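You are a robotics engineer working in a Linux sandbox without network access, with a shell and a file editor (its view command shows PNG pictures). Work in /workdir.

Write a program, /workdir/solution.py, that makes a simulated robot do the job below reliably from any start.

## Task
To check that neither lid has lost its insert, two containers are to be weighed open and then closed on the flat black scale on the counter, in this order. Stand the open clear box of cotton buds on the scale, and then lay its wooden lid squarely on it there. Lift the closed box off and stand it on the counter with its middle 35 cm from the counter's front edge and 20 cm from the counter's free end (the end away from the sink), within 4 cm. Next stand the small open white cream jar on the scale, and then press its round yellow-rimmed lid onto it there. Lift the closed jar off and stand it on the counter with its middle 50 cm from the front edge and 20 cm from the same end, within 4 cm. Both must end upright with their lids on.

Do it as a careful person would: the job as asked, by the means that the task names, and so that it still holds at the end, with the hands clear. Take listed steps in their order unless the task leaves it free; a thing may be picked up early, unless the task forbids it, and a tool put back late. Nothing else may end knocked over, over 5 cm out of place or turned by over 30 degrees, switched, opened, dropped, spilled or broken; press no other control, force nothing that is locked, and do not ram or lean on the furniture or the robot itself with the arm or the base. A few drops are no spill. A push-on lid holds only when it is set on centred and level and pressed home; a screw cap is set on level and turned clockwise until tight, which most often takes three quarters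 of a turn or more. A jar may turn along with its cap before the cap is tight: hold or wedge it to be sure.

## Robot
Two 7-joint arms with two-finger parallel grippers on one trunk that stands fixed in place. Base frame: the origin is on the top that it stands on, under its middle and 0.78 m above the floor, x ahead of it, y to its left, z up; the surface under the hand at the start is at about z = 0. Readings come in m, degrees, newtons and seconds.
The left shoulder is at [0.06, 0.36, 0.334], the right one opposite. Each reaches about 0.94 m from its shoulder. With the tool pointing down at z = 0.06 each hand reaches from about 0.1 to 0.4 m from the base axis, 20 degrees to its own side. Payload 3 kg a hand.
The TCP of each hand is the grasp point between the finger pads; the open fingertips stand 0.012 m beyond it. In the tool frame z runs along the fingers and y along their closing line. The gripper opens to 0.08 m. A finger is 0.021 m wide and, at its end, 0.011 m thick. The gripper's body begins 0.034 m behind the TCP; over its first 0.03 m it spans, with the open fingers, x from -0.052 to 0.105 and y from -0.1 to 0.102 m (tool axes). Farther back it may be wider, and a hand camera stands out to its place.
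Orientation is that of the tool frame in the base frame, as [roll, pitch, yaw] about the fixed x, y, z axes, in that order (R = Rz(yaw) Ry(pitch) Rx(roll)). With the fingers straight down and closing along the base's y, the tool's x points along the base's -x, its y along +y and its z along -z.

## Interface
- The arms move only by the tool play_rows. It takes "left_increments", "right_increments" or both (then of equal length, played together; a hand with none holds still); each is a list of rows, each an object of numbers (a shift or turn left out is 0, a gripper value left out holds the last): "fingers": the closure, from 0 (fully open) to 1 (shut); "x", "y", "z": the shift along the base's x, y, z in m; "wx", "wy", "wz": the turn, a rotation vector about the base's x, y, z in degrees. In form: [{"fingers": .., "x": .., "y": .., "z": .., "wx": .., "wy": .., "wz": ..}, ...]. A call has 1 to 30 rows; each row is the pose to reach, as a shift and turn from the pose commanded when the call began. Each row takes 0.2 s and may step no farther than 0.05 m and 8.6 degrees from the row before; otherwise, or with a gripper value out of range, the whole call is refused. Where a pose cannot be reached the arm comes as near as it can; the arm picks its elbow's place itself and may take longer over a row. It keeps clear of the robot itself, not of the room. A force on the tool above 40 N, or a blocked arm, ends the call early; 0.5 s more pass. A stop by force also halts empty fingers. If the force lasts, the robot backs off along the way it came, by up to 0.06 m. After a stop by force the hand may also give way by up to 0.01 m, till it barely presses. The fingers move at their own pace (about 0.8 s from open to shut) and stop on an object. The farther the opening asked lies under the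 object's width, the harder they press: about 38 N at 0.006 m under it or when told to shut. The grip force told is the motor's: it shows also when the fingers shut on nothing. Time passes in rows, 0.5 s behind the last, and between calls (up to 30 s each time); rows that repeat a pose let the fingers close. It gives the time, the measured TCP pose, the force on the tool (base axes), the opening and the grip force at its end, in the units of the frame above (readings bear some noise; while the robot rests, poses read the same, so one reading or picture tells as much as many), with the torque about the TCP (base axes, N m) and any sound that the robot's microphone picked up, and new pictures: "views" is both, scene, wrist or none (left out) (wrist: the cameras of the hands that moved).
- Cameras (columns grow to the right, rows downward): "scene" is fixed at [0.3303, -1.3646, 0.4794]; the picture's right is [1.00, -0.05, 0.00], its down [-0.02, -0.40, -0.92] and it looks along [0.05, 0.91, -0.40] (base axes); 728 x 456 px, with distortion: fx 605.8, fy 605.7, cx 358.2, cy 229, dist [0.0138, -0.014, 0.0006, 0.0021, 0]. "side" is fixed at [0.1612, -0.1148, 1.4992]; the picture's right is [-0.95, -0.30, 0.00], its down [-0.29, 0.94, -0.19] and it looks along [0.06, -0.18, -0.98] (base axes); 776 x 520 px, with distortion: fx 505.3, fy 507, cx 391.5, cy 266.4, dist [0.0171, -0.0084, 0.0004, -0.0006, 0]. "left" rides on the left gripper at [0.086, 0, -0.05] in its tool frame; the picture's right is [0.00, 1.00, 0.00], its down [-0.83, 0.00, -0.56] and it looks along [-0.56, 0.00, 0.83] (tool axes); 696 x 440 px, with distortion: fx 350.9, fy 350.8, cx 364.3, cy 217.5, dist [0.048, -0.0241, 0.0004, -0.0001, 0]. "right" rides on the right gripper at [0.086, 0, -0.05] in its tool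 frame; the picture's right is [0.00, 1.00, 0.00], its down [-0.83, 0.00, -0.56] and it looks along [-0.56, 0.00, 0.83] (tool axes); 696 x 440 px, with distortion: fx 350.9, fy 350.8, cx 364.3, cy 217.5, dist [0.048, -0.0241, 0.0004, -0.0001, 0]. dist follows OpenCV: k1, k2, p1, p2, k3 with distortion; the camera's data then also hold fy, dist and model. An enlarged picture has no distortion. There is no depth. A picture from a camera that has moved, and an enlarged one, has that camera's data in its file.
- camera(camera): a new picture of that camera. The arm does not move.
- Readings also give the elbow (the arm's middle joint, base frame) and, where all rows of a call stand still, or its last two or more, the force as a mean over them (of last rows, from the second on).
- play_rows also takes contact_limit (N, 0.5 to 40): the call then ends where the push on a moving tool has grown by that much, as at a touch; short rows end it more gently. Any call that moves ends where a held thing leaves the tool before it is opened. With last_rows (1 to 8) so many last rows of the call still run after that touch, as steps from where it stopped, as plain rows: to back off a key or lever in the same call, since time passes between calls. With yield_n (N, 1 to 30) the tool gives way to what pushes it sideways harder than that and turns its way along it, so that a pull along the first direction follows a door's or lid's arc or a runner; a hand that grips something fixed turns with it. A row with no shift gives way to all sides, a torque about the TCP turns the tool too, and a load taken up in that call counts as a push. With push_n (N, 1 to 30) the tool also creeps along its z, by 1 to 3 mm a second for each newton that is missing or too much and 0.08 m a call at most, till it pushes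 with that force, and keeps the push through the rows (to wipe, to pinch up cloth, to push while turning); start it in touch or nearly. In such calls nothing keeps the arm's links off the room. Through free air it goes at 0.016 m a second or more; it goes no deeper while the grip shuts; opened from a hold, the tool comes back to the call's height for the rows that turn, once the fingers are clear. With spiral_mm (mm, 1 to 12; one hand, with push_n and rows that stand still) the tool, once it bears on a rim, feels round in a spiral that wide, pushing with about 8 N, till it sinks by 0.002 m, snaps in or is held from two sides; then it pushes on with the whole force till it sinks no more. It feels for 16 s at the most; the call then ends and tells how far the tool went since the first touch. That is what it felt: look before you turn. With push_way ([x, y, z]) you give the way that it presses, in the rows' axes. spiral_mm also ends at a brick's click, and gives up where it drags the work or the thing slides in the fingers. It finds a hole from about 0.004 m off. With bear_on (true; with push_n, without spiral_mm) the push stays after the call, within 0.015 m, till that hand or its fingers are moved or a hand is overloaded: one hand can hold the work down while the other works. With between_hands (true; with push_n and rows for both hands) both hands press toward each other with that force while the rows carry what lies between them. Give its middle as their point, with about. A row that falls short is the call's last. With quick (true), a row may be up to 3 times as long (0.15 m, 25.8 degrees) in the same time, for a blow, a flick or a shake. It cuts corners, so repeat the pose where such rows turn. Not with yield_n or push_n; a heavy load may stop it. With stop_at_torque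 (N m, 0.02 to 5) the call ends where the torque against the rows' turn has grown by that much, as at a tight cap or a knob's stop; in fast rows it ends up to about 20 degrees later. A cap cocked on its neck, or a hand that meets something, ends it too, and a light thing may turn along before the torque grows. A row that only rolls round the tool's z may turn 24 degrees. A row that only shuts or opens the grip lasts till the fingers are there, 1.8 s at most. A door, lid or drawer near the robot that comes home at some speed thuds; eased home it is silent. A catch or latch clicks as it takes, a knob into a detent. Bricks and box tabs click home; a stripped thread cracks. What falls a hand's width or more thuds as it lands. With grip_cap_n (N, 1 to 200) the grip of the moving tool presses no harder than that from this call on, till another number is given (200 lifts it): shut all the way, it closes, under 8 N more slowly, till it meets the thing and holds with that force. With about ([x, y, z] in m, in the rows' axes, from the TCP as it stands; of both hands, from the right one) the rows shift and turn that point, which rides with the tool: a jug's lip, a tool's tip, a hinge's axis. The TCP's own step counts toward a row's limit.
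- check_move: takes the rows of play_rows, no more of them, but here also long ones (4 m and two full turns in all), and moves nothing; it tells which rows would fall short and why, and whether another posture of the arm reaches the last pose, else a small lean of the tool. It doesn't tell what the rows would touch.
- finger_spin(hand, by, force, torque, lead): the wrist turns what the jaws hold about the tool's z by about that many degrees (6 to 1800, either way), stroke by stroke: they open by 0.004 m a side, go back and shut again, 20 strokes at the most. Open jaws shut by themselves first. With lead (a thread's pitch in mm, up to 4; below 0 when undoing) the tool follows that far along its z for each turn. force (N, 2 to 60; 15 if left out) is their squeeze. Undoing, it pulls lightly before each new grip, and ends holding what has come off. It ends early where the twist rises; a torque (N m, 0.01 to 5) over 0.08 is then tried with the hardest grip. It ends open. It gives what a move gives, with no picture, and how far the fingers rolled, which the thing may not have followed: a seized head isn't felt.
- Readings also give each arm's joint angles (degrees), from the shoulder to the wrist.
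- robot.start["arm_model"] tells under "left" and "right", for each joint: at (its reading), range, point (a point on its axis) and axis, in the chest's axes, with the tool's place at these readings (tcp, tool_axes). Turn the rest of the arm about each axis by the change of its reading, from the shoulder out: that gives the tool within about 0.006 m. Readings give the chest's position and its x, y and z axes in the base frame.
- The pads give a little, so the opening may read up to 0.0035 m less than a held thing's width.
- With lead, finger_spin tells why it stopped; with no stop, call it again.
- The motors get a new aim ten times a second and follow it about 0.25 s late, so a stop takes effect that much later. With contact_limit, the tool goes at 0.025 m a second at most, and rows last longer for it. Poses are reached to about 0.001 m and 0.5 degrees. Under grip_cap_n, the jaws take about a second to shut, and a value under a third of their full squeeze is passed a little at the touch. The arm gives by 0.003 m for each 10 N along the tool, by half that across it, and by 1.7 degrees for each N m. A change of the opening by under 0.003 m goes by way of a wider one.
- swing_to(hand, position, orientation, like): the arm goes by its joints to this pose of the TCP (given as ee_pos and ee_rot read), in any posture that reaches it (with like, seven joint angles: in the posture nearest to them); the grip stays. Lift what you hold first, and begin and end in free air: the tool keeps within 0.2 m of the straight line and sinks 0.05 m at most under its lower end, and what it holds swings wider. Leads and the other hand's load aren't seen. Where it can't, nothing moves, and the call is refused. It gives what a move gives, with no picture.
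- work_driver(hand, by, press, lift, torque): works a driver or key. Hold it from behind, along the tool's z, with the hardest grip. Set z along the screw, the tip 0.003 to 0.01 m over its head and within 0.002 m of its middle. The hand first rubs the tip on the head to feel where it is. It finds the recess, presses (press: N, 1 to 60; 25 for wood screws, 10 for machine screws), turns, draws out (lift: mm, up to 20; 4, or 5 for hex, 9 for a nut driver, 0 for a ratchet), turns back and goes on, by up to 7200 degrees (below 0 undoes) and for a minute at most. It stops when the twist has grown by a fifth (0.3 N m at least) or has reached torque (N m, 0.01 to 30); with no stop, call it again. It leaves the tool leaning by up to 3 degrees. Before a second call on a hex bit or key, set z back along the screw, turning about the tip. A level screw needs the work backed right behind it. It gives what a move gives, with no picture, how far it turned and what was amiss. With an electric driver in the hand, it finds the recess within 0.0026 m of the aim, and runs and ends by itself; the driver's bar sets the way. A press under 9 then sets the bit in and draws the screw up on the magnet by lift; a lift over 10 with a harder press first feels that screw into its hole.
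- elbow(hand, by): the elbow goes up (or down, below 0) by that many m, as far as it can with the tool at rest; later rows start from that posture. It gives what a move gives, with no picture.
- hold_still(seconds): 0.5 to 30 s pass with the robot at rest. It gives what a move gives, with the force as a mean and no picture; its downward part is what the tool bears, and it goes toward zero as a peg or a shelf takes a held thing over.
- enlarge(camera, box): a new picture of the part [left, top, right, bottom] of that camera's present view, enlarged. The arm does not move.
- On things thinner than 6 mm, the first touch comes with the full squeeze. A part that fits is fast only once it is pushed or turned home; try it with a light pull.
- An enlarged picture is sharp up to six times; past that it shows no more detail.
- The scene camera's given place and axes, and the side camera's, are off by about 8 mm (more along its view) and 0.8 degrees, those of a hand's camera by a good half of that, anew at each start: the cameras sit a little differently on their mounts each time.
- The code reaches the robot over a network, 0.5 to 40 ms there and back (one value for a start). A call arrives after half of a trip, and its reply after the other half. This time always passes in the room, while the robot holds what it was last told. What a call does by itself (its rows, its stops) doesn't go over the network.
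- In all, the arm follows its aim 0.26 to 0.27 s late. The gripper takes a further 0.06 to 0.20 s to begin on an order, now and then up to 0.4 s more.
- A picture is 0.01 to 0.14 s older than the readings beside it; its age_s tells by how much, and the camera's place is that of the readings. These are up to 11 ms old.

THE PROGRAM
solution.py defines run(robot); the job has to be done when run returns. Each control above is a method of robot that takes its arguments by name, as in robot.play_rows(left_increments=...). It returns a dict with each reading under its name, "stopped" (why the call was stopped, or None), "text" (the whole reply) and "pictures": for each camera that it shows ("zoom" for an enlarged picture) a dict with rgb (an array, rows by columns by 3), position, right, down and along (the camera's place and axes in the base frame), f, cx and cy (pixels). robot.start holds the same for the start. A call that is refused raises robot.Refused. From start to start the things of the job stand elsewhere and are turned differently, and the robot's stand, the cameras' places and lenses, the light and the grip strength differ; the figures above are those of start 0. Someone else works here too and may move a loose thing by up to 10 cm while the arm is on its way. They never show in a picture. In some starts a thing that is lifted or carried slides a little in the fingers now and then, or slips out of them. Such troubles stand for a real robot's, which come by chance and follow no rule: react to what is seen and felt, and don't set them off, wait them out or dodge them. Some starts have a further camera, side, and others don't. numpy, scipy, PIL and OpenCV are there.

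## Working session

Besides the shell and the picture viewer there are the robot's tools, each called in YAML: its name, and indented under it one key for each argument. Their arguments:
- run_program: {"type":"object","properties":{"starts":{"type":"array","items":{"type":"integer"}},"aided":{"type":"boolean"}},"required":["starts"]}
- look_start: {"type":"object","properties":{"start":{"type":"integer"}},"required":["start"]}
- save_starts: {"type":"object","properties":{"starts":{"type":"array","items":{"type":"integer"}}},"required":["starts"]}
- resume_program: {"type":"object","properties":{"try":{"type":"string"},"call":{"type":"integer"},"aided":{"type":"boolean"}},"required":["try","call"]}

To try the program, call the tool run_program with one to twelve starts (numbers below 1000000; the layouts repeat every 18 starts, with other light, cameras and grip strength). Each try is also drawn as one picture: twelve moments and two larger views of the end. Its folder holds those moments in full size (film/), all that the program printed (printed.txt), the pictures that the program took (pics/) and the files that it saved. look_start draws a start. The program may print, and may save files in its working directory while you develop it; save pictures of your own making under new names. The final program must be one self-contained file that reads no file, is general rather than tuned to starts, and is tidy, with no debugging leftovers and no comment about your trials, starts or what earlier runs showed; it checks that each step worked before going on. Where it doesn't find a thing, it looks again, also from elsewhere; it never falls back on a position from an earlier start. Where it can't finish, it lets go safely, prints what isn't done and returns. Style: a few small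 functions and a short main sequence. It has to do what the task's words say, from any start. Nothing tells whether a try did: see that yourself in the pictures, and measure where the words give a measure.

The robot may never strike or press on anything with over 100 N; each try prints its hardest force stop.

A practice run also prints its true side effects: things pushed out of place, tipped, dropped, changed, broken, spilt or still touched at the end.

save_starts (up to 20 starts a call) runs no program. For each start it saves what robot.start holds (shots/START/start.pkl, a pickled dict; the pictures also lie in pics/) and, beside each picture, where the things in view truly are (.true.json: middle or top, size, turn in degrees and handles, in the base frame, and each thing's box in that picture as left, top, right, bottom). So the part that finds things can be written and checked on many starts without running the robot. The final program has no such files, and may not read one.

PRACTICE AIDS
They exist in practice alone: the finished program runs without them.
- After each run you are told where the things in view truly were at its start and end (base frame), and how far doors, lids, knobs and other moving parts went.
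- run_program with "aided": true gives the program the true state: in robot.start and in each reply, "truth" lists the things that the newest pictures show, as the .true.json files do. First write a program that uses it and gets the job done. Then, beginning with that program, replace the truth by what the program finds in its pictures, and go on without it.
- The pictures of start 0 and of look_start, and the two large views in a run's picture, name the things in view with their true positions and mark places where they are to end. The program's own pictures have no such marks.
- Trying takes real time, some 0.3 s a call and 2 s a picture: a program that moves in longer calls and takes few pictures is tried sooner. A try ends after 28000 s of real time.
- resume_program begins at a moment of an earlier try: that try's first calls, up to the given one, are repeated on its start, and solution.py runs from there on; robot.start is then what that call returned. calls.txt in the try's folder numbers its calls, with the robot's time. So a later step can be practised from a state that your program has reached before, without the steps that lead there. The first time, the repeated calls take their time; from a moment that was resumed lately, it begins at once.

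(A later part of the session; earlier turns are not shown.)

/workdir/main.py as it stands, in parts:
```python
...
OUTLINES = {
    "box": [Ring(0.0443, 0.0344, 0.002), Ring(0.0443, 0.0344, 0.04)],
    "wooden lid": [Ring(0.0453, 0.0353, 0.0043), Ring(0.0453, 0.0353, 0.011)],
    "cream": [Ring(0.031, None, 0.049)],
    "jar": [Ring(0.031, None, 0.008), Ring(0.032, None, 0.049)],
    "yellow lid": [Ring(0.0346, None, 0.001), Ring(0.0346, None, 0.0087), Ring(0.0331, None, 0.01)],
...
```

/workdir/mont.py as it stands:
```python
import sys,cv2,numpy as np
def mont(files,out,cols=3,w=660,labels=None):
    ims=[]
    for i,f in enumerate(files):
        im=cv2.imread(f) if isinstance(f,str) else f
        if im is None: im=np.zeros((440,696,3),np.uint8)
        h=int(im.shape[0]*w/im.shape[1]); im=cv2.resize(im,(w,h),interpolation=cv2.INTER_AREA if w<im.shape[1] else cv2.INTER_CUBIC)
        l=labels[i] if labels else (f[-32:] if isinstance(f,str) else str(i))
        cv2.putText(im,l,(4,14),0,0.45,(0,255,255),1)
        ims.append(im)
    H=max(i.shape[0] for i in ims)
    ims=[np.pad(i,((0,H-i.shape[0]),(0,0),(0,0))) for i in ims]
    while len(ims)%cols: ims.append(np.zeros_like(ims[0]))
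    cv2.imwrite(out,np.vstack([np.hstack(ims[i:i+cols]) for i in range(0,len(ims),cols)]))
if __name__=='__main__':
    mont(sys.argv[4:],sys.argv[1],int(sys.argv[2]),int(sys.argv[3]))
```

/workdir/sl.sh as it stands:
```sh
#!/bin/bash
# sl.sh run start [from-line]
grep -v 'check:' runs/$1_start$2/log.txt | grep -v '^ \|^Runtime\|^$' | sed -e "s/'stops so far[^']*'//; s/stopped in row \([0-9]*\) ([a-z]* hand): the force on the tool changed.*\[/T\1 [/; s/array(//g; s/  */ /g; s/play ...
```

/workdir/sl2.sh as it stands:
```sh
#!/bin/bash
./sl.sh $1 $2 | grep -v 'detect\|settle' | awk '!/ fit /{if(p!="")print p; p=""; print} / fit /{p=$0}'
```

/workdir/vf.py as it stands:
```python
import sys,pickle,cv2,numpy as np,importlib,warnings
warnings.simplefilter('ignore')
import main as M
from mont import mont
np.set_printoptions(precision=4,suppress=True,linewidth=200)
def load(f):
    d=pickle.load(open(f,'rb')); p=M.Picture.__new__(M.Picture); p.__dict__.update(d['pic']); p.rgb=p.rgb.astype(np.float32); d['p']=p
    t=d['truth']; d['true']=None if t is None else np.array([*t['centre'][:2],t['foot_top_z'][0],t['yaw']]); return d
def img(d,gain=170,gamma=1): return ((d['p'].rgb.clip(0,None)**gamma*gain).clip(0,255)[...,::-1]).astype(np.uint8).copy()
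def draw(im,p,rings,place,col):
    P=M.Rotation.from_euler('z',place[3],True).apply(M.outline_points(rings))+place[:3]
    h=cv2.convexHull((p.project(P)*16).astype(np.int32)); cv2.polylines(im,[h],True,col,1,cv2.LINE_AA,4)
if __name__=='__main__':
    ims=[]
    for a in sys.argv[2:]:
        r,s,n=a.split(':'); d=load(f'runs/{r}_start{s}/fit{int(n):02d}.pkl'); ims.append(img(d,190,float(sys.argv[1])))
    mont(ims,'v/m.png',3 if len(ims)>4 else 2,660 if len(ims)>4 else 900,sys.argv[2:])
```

View /workdir/v/m.png

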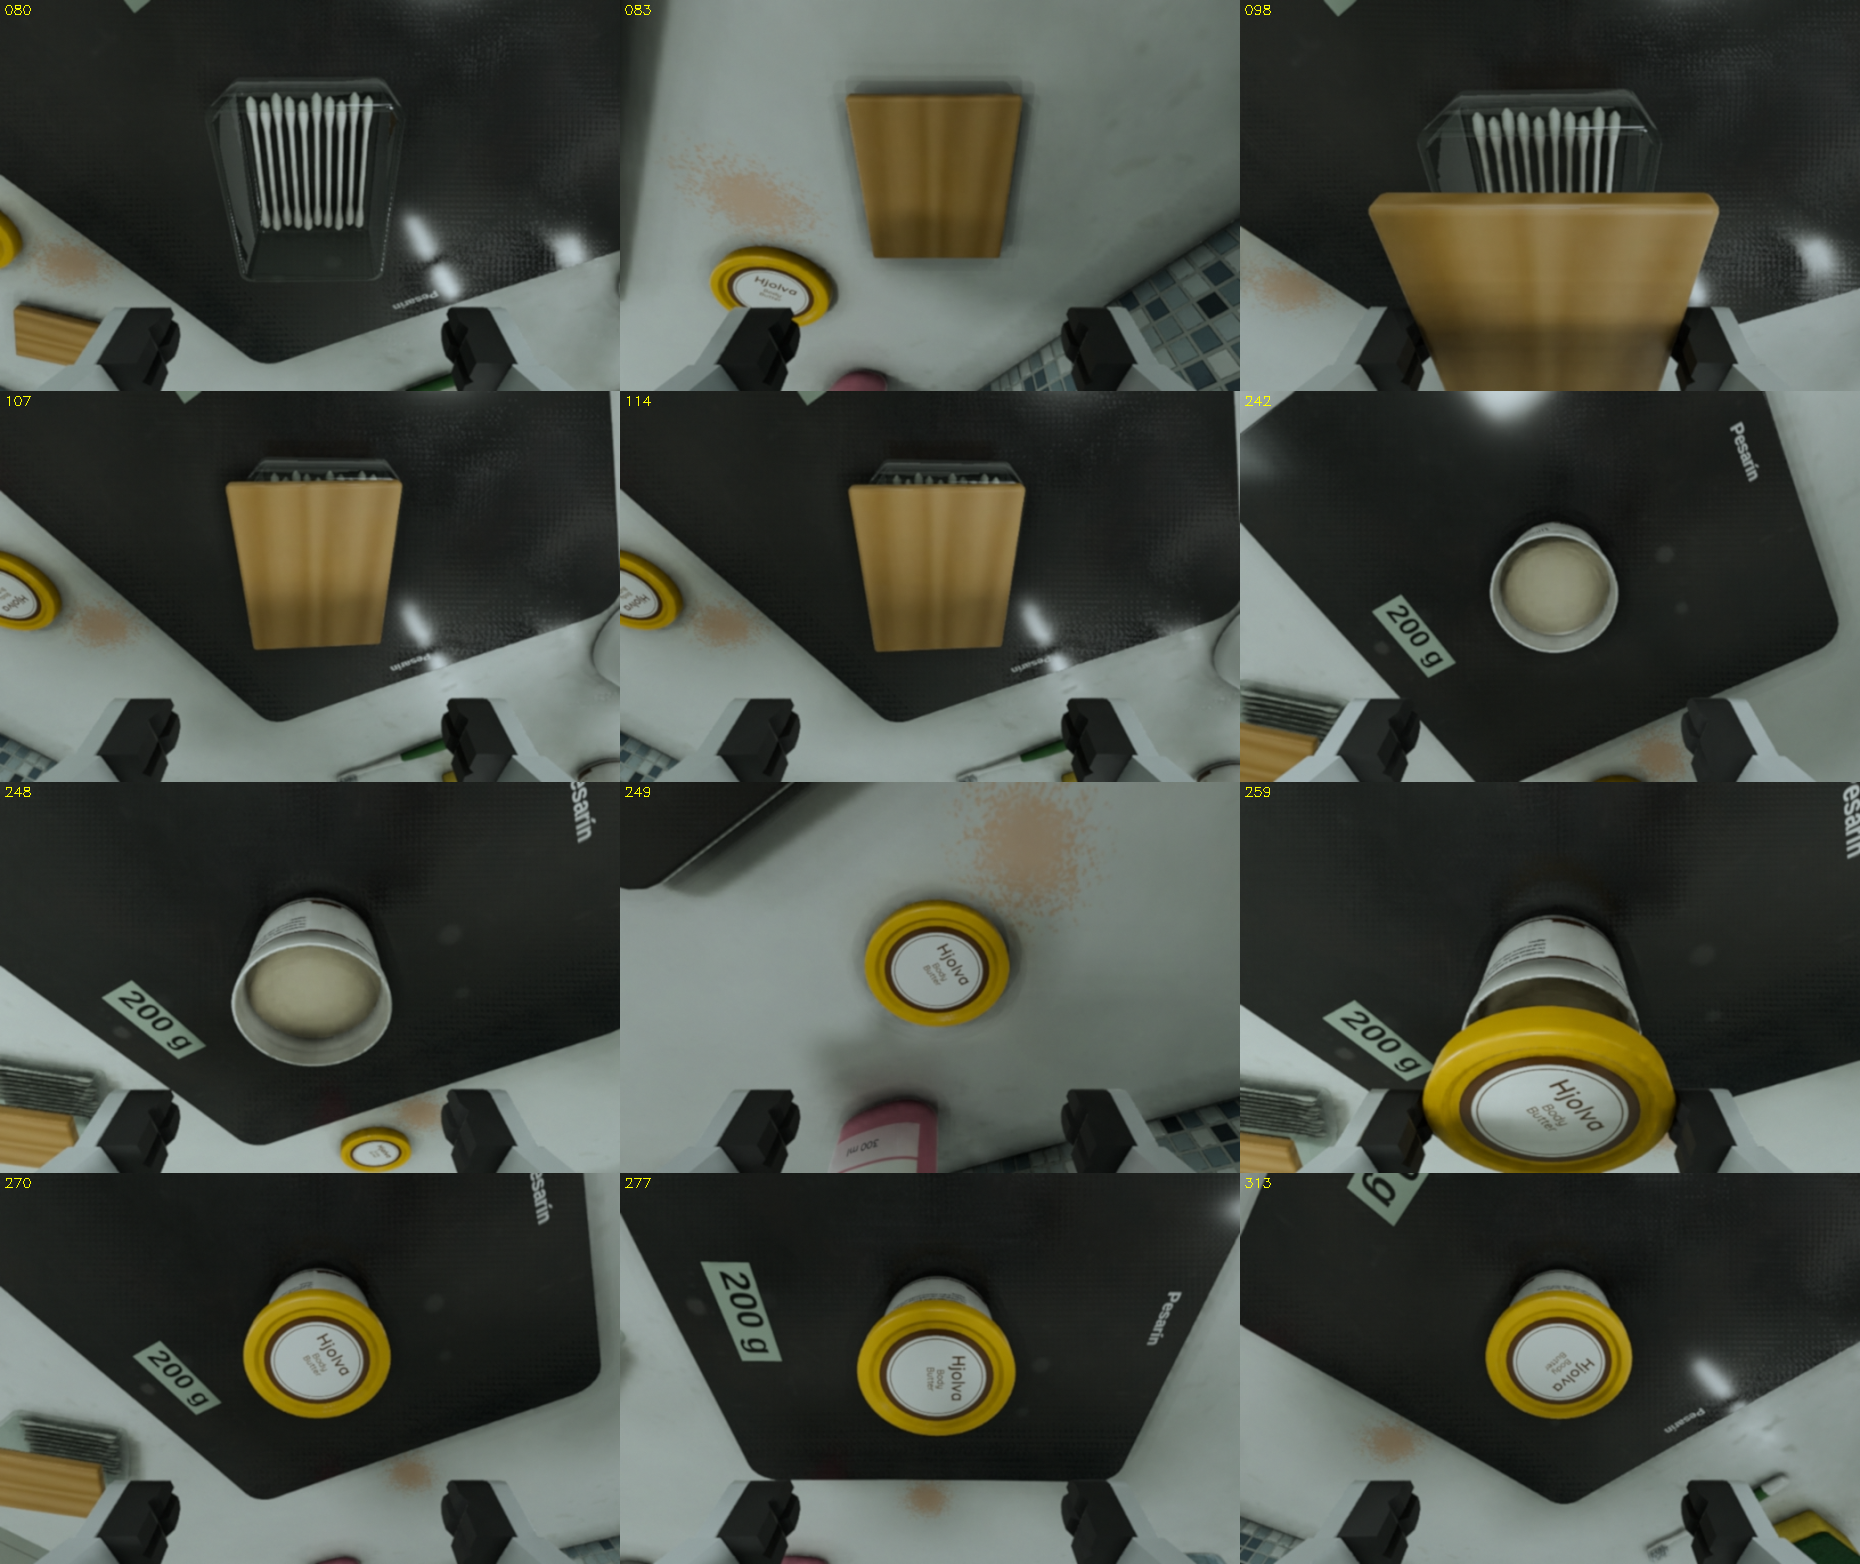

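run_program:
  starts: [306,311]

```text
start 306: the program ran to its end; ended at 534 s after 243 calls; force stops 0; side effects: none; picture: runs/045_start306/film.png
truly, at the start (base frame, m): cotton bud box middle [0.472, -0.376, 0.02], turned -174.0 degrees; bathroom scale pan top [0.27, -0.572, 0.024], turned 0.0 degrees; cotton bud box lid middle [0.625, -0.608, 0.006], turned -57.0 degrees; bathroom counter top [0.32, -0.215, 0.0], turned 0.0 degrees; body butter jar middle [0.138, -0.136, 0.025], turned 95.0 degrees; soap pump middle [0.414, -0.08, 0.165], slid to -0.0 (shut 0.0, open 0.016); soap pump collar middle [0.43, -0.08, 0.076], turned 0.0 degrees; tilting mirror glass middle [0.6, 0.03, 0.19], turned to 0.0 degrees (shut 0.0, open 40.0); soap dispenser middle [0.43, -0.08, 0.068], turned 0.0 degrees; tumbler middle [0.5, -0.2, 0.046], turned -90.0 degrees; toothpaste tube middle [0.63, -0.15, 0.083], turned -90.0 degrees; stand mirror middle [0.6, 0.03, 0.097], turned 0.0 degrees; lid middle [0.61, -0.29, 0.202], turned -90.0 degrees; bathroom scale middle [0.27, -0.59, 0.012], turned 0.0 degrees; plastic cup middle [0.28, 0.035, 0.05], turned -90.0 degrees; mouthwash bottle middle [0.61, -0.29, 0.107], turned -90.0 degrees
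truly, at the end (base frame, m): cotton bud box middle [0.287, -0.854, 0.02], turned -135.0 degrees; bathroom scale pan top [0.27, -0.572, 0.024], turned 0.0 degrees; cotton bud box lid middle [0.287, -0.852, 0.042], turned 44.0 degrees; bathroom counter top [0.32, -0.215, 0.0], turned 0.0 degrees; body butter jar middle [0.245, -0.556, 0.049], turned 99.0 degrees; ceiling light switch middle [0.51, 0.609, 0.427], turned to 7.0 degrees (shut -7.0, open 7.0); mirror light switch middle [0.56, 0.609, 0.427], turned to 7.0 degrees (shut -7.0, open 7.0); lid middle [0.61, -0.29, 0.202], turned -90.0 degrees; hair dryer plug middle [0.51, 0.608, 0.17], turned 0.0 degrees; soap pump middle [0.414, -0.08, 0.165], slid to -0.0 (shut 0.0, open 0.016)
truly, parts that move: soap pump slides from 0 (shut) to 16 (open) mm: -0 at the start, -0 to -0 on the way, -0 at the end; tilting mirror glass turns from 0 (shut) to 40 (open) degrees: 0 at the start, 0 to 0 on the way, 0 at the end; conditioner bottle flip lid turns from 0 (shut) to 150 (open) degrees: -0 at the start, -0 to -0 on the way, -0 at the end; ceiling light switch turns from -7 (shut) to 7 (open) degrees: 7 at the start, 7 to 7 on the way, 7 at the end; mirror light switch turns from -7 (shut) to 7 (open) degrees: 7 at the start, 7 to 7 on the way, 7 at the end; fan switch turns from -7 (shut) to 7 (open) degrees: -7 at the start, -7 to -7 on the way, -7 at the end; toothbrush button slides from 0 (shut) to 2 (open) mm: -0 at the start, -0 to -0 on the way, -0 at the end; right upper drawer slides from 0 (shut) to 410 (open) mm: 0 at the start, 0 to 0 on the way, 0 at the end
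Looking again: the right hand lost what it held.
Looking again: the right hand lost what it held.
Looking again: the yellow lid is not in the fingers.
Looking again: the jar or its lid is not found.
CRASH ')
                         ^^^^^^^^^^^^^^^^^^^^^^^^^^^^^^^^^^^^^^^
RuntimeError: too many troubles

start 311: the program ran to its end; ended at 363 s after 190 calls; force stops 0; side effects: none; picture: runs/045_start311/film.png
truly, at the start (base frame, m): cotton bud box middle [0.475, 0.16, 0.02], turned 0.0 degrees; bathroom scale pan top [0.27, -0.022, 0.024], turned 0.0 degrees; cotton bud box lid middle [0.537, 0.054, 0.006], turned -177.0 degrees; bathroom counter top [0.32, 0.335, 0.0], turned 0.0 degrees; body butter jar middle [0.265, 0.18, 0.025], turned -133.0 degrees; lid middle [0.61, 0.26, 0.202], turned -90.0 degrees; conditioner bottle flip lid middle [0.61, -0.21, 0.2], turned to -0.0 degrees (shut 0.0, open 150.0); mouthwash bottle middle [0.61, 0.26, 0.107], turned -90.0 degrees; conditioner bottle middle [0.61, -0.21, 0.097], turned -90.0 degrees; toothpaste tube middle [0.63, 0.4, 0.083], turned -90.0 degrees; tumbler middle [0.5, 0.35, 0.046], turned -90.0 degrees; soap pump middle [0.414, 0.47, 0.165], slid to -0.0 (shut 0.0, open 0.016); soap pump collar middle [0.43, 0.47, 0.076], turned 0.0 degrees; cotton bud middle [0.475, 0.186, 0.006], turned 0.0 degrees; lid middle [0.51, -0.11, 0.005], turned 0.0 degrees; cotton bud middle [0.473, 0.18, 0.006], turned 0.0 degrees
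truly, at the end (base frame, m): cotton bud box middle [0.282, -0.295, 0.02], turned -30.0 degrees; bathroom scale pan top [0.27, -0.022, 0.024], turned 0.0 degrees; cotton bud box lid middle [0.284, -0.295, 0.042], turned 149.0 degrees; bathroom counter top [0.32, 0.335, 0.0], turned 0.0 degrees; body butter jar middle [0.437, -0.296, 0.025], turned -133.0 degrees; soap pump middle [0.414, 0.47, 0.165], slid to -0.0 (shut 0.0, open 0.016); soap pump collar middle [0.43, 0.47, 0.076], turned 0.0 degrees; lid middle [0.61, 0.26, 0.202], turned -90.0 degrees; conditioner bottle flip lid middle [0.61, -0.21, 0.2], turned to -0.0 degrees (shut 0.0, open 150.0); soap dispenser middle [0.43, 0.47, 0.068], turned 0.0 degrees
truly, parts that move: conditioner bottle flip lid turns from 0 (shut) to 150 (open) degrees: -0 at the start, -0 to -0 on the way, -0 at the end; soap pump slides from 0 (shut) to 16 (open) mm: -0 at the start, -0 to -0 on the way, -0 at the end; tilting mirror glass turns from 0 (shut) to 40 (open) degrees: 0 at the start, 0 to 0 on the way, 0 at the end
Both containers were weighed open and closed, and stand shut at their places.
```

```bash
cd /workdir && cp main.py solution.py; W=250 ./sl2.sh 045 306 | tail -62; sed -n '270,330p' runs/044_start306/calls.txt | tr '\n' ';'
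```

```text
[50|126s] pr right [0.5509, -0.5334, 0.0227] F [1.6, -0.5, 3.8] gap 0.0001 
[53|130s] fit 12 wooden lid [ 0.556 -0.5389 0. -57.2 ] share 1.00 
[56|137s] put_lid_on box
[58|137s] plan 8 right 0 [ 0.556 -0.5389 0.016 -57.2 0. ] via [0. 0.] lift 0.042 [0. 0.] end [ 0.2776 -0.5861 0.0857 59.4 0. ]
[61|151s] fit 18 wooden lid [ 0.5561 -0.5393 0. -57. ] share 1.00 
[65|159s] pr right [0.5567, -0.5401, 0.0163] F [0.7, -0.2, 0.0] gap 0.0801 
[70|164s] grip right 1 0.071 22.7 [ 0.5563 -0.5391 0.0154 -57.3 -0. ]
[71|166s] pr right [0.479, -0.5527, 0.0626] F [-0.1, 0.4, 0.2] gap 0.0003 stopped in row 10 (right hand): the held thing left the tool; the comm 
[71|166s] TROUBLE the right hand lost what it held
[91|202s] survey [-0.063 -1.053] wall 0.7 {'sca': [0.277, -0.588, 0.0, 0.0], 'woo': [0.541, -0.544, 0.0, -48.0], 'box': [0.278, -0.594, 0.024, 60.0], 'yel': [0.511, -0.66, 0.0, 0.0], 'jar': [0.141, -0.138, 0.0, 0.0]} [None, [4.4, -1.0, 5.7]]
[91|202s] put_lid_on box
[93|202s] plan 12 right 0 [ 0.541 -0.544 0.016 -48. 0. ] via [0. 0.] lift 0.042 [0. 0.] end [ 0.2775 -0.594 0.0857 60. 0. ]
[95|236s] fit 24 wooden lid [ 0.54 -0.5422 0. -50.8 ] share 1.00 
[102|246s] pr right [0.541, -0.5427, 0.0159] F [0.0, 0.4, 0.6] gap 0.08 
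[107|251s] grip right 1 0.071 22.3 [ 0.5402 -0.5424 0.0164 -50.7995 0.1 ]
[108|256s] fit 26 wooden lid [ 0.2775 -0.5928 0.085 60.1 ] share 0.64 
[113|261s] pr right [0.2754, -0.592, 0.0798] F [0.1, 0.4, 0.6] gap 0.071 
[115|266s] pr right [0.2784, -0.589, 0.0763] F [-0.2, 0.1, 3.7] gap 0.071 
[116|267s] pr right [0.2785, -0.589, 0.0763] F [0.1, 0.9, 0.1] gap 0.071 T2 
[118|269s] fit 29 wooden lid [ 0.2776 -0.5875 0.0597 60.4 ] share 1.00 
[121|277s] move wooden lid
[123|277s] plan 16 right 0.0405 [ 0.2576 -0.6227 0.0425 -119.6 -50. ] via [0. 0.] lift 0.020 [0. 0.] end [ 0.2584 -0.8816 0.0185 -135. -50. ]
[124|284s] fit 32 wooden lid [ 0.2771 -0.5886 0.0597 60.6 ] share 1.00 
[130|293s] pr right [0.2569, -0.6239, 0.0426] F [-0.3, 0.1, 0.0] gap 0.0797 
[131|295s] grip right 1 0.0695 22.4 [ 0.2569 -0.6239 0.0426 -119.5466 -50.1002]
[133|304s] pr right [0.2584, -0.8818, 0.0188] F [-0.5, 1.0, 0.6] gap 0.0695 T19 
[134|305s] pr right [0.2579, -0.8823, 0.0187] F [-1.0, 0.1, 0.1] gap 0.0695 T3 
[136|307s] fit 35 wooden lid [ 0.2866 -0.8529 0.0357 44.1 ] share 1.00 
[139|316s] stand_on_scale jar
[139|316s] move jar
[141|316s] plan 20 right 0 [ 0.141 -0.138 0.036 30. -25. ] via [0. 0.] lift 0.060 [0. 0.] end [ 0.277 -0.588 0.06 30. -25. ]
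[142|325s] fit 52 cream [ 0.1386 -0.1355 0. 0. ] share 0.80 
[146|333s] pr right [0.1385, -0.1349, 0.0354] F [1.2, -0.5, -0.1] gap 0.0801 
[151|338s] grip right 1 0.063 23.0 [ 0.1386 -0.1351 0.036 29.8 -25.1 ]
[153|348s] pr right [0.2769, -0.5879, 0.0606] F [0.2, 0.4, 0.8] gap 0.0628 T18 
[154|349s] pr right [0.277, -0.5878, 0.0606] F [-1.4, -0.8, 1.0] gap 0.0628 T2 
[156|352s] fit 69 jar [ 0.2766 -0.5878 0.024 0. ] share 1.00 
[159|360s] put_lid_on jar
[161|360s] plan 24 right 0 [ 0.511 -0.66 0.0145 -30. 0. ] via [0. 0.] lift 0.042 [0. 0.] end [ 0.2766 -0.5878 0.0915 -30. 0. ]
[163|370s] fit 89 yellow lid [ 0.5101 -0.6599 0. 0. ] share 0.96 
[166|377s] pr right [0.51, -0.6607, 0.0156] F [0.3, 0.1, -0.7] gap 0.08 
[171|381s] grip right 1 0.0705 23.0 [ 0.5098 -0.6604 0.0145 -29.9995 -0.1 ]
[172|385s] pr right [0.2791, -0.588, 0.1072] F [-0.5, -0.1, -0.1] gap 0.0041 stopped in row 17 (right hand): the held thing left the tool; the comm 
[172|385s] TROUBLE the right hand lost what it held
[190|416s] survey [-0.062 -1.052] wall 0.695 {'sca': [0.274, -0.592, 0.0, 0.0], 'woo': [0.29, -0.852, 0.036, 42.0], 'yel': [0.296, -0.594, 0.067, 0.0]} [None, [4.4, -1.0, 5.7]]
[190|416s] move yellow lid
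[192|416s] plan 28 right 0 [ 0.296 -0.594 0.0815 45. 0. ] via [0. 0.] lift 0.020 [0. 0.] end [ 0.438 -0.852 0.0145 45. 0. ]
[193|432s] fit 91 yellow lid [ 0.2949 -0.5918 0.0729 0. ] share 0.53 
[193|432s] TILTED yellow lid
[196|438s] move yellow lid
[198|438s] plan 31 right 0 [ 0.2949 -0.5918 0.0874 45. 0. ] via [0. 0.] lift 0.020 [0. 0.] end [ 0.438 -0.852 0.0145 45. 0. ]
[199|442s] fit 93 yellow lid [ 0.2953 -0.5918 0.0715 0. ] share 0.46 
[199|442s] TILTED yellow lid
[204|450s] pr right [0.2946, -0.5917, 0.0863] F [0.1, 0.1, -0.8] gap 0.0801 
[209|455s] grip right 1 0.0087 23.3 [ 0.2956 -0.5919 0.0871 45.1003 0.1 ]
[210|456s] TROUBLE the yellow lid is not in the fingers
[228|491s] survey [-0.062 -1.053] wall 0.7 {'sca': [0.274, -0.588, 0.0, 0.0], 'woo': [0.29, -0.852, 0.036, 42.0], 'jar': [0.246, -0.558, 0.024, 0.0]} [None, [4.4, -1.0, 5.7]]
[228|491s] TROUBLE the jar or its lid is not found
[243|534s] survey [-0.062 -1.052] wall 0.695 {'sca': [0.274, -0.592, 0.0, 0.0], 'woo': [0.29, -0.852, 0.036, 42.0], 'jar': [0.246, -0.558, 0.024, 0.0]} [None, [4.4, -1.0, 5.7]]
[243|534s] TROUBLE the jar or its lid is not found
[243|534s] CRASH Traceback (most recent call last):
[243|534s] end
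270 580.6 s check_move;271 584.9 s play_rows;272 585.3 s check_move;273 586.6 s play_rows;274 587.4 s play_rows;275 588.1 s play_rows;276 593.0 s play_rows;277 593.7 s play_rows;278 595.0 s play_rows;279 598.8 s play_rows;280 601.6 s play_rows;281 602.7 s play_rows;282 603.8 s play_rows;283 605.1 s play_rows;284 605.6 s check_move;285 610.9 s play_rows;286 612.4 s swing_to;287 615.7 s play_rows;288 617.5 s play_rows;289 619.2 s play_rows;290 620.8 s play_rows;291 622.5 s play_rows;292 624.1 s play_rows;293 625.9 s play_rows;294 628.0 s play_rows;295 629.8 s play_rows;296 631.3 s play_rows;297 632.9 s play_rows;298 634.7 s play_rows;299 636.4 s play_rows;300 638.0 s play_rows;301 641.4 s play_rows;302 666.3 s play_rows;303 668.0 s play_rows;304 669.8 s play_rows;305 671.4 s play_rows;306 672.9 s play_rows;307 674.7 s play_rows;308 676.3 s play_rows;309 678.2 s play_rows;310 679.8 s play_rows;311 681.5 s play_rows;312 683.1 s play_rows;313 684.6 s play_rows;314 686.4 s play_rows;315 688.0 s play_rows;316 691.1 s play_rows;317 715.9 s play_rows;318 717.6 s play_rows;319 719.2 s play_rows;320 720.8 s play_rows;321 722.5 s play_rows;322 724.3 s play_rows;323 726.4 s play_rows;324 728.0 s play_rows;325 729.5 s play_rows;326 731.3 s play_rows;327 732.8 s play_rows;328 734.6 s play_rows;329 737.5 s play_rows;330 756.0 s play_rows;
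```

View /workdir/runs/045_start306/film.png

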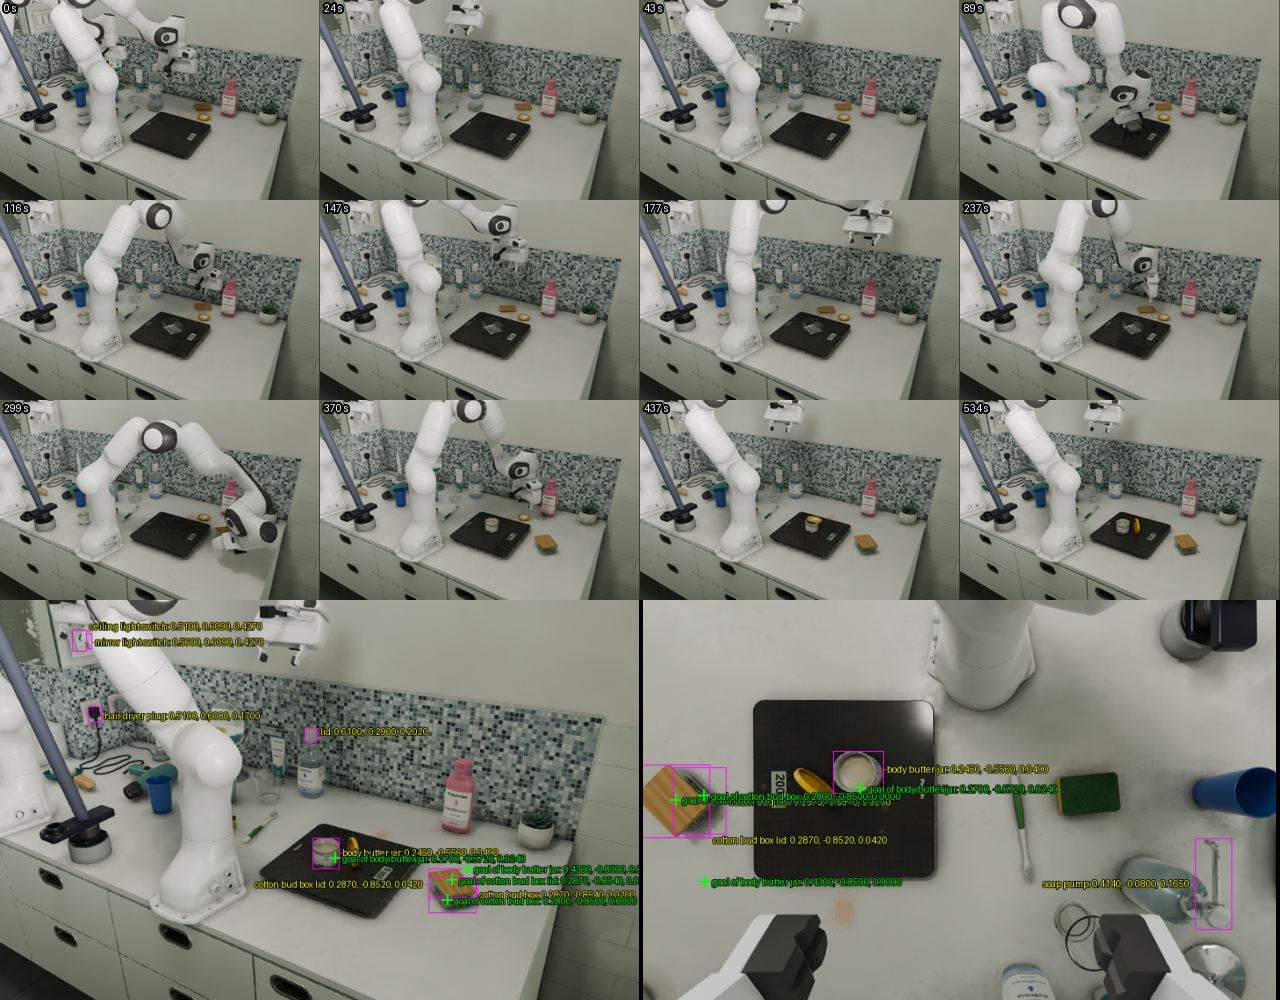

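```bash
cd /workdir && sed -n '200,272p' runs/044_start306/calls.txt | tr '\n' ';'; echo; for k in 259 270 277 297 313 326; do python3 -c "
import json;d=json.load(open('runs/044_start306/pics/${k}_right.json'));print($k,d.get('position'),d.get('along'),d.get('t'))"; done
python3 - <<'EOF'
import sys; sys.argv=['x']
from vf import *
ims=[]
for n in (91,93):
    d=load(f'runs/045_start306/fit{n}.pkl'); im=img(d,190,1)
    draw(im,d['p'],M.OUTLINES[d['outline']],d['out'][0],(0,0,255)); ims.append(im)
ims.append(cv2.imread('runs/044_start306/pics/326_right.png'))
ims.append(cv2.imread('runs/044_start306/pics/107_right.png'))
mont(ims,'v/m.png',2,800,['91','93','326','107'])
EOF
```

```text
200 443.6 s play_rows;201 445.7 s play_rows;202 446.7 s play_rows;203 447.8 s play_rows;204 449.1 s play_rows;205 450.9 s check_move;206 454.6 s play_rows;207 455.4 s swing_to;208 456.3 s check_move;209 456.3 s check_move;210 460.1 s play_rows;211 466.8 s play_rows;212 467.2 s check_move;213 468.5 s play_rows;214 469.2 s play_rows;215 470.1 s play_rows;216 475.0 s play_rows;217 475.7 s play_rows;218 476.4 s play_rows;219 478.1 s play_rows;220 482.1 s play_rows;221 483.7 s play_rows;222 484.4 s play_rows;223 485.2 s play_rows;224 486.0 s play_rows;225 486.8 s play_rows;226 488.1 s play_rows;227 490.6 s play_rows;228 492.8 s play_rows;229 493.5 s play_rows;230 494.6 s play_rows;231 495.9 s play_rows;232 496.5 s check_move;233 500.2 s play_rows;234 501.0 s swing_to;235 501.7 s check_move;236 501.7 s check_move;237 505.2 s play_rows;238 505.7 s check_move;239 507.0 s play_rows;240 507.8 s play_rows;241 508.5 s play_rows;242 509.2 s play_rows;243 510.0 s play_rows;244 514.9 s play_rows;245 516.8 s play_rows;246 520.5 s play_rows;247 525.5 s play_rows;248 528.7 s play_rows;249 531.7 s play_rows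;250 532.8 s play_rows;251 534.1 s play_rows;252 535.5 s play_rows;253 535.7 s check_move;254 539.4 s play_rows;255 540.3 s swing_to;256 543.2 s play_rows;257 545.0 s play_rows;258 546.5 s play_rows;259 548.1 s play_rows;260 549.9 s play_rows;261 551.4 s play_rows;262 553.4 s play_rows;263 555.1 s play_rows;264 556.7 s play_rows;265 558.2 s play_rows;266 560.0 s play_rows;267 561.8 s play_rows;268 564.7 s play_rows;269 580.5 s check_move;270 580.6 s check_move;271 584.9 s play_rows;272 585.3 s check_move;
259 [0.2004, -0.5452, 0.157] [0.4885, -0.277, -0.8274] None
270 [0.2005, -0.5457, 0.2072] [0.489, -0.2801, -0.8261] None
277 [0.1901, -0.5887, 0.1952] [0.5584, 0.001, -0.8296] None
297 [0.3336, -0.7475, 0.5576] [-0.1883, -0.0051, -0.9821] None
313 [0.2166, -0.6508, 0.2066] [0.3957, 0.4006, -0.8263] None
326 [0.3779, -0.9128, 0.1826] [0.3951, 0.3975, -0.8282] None
```

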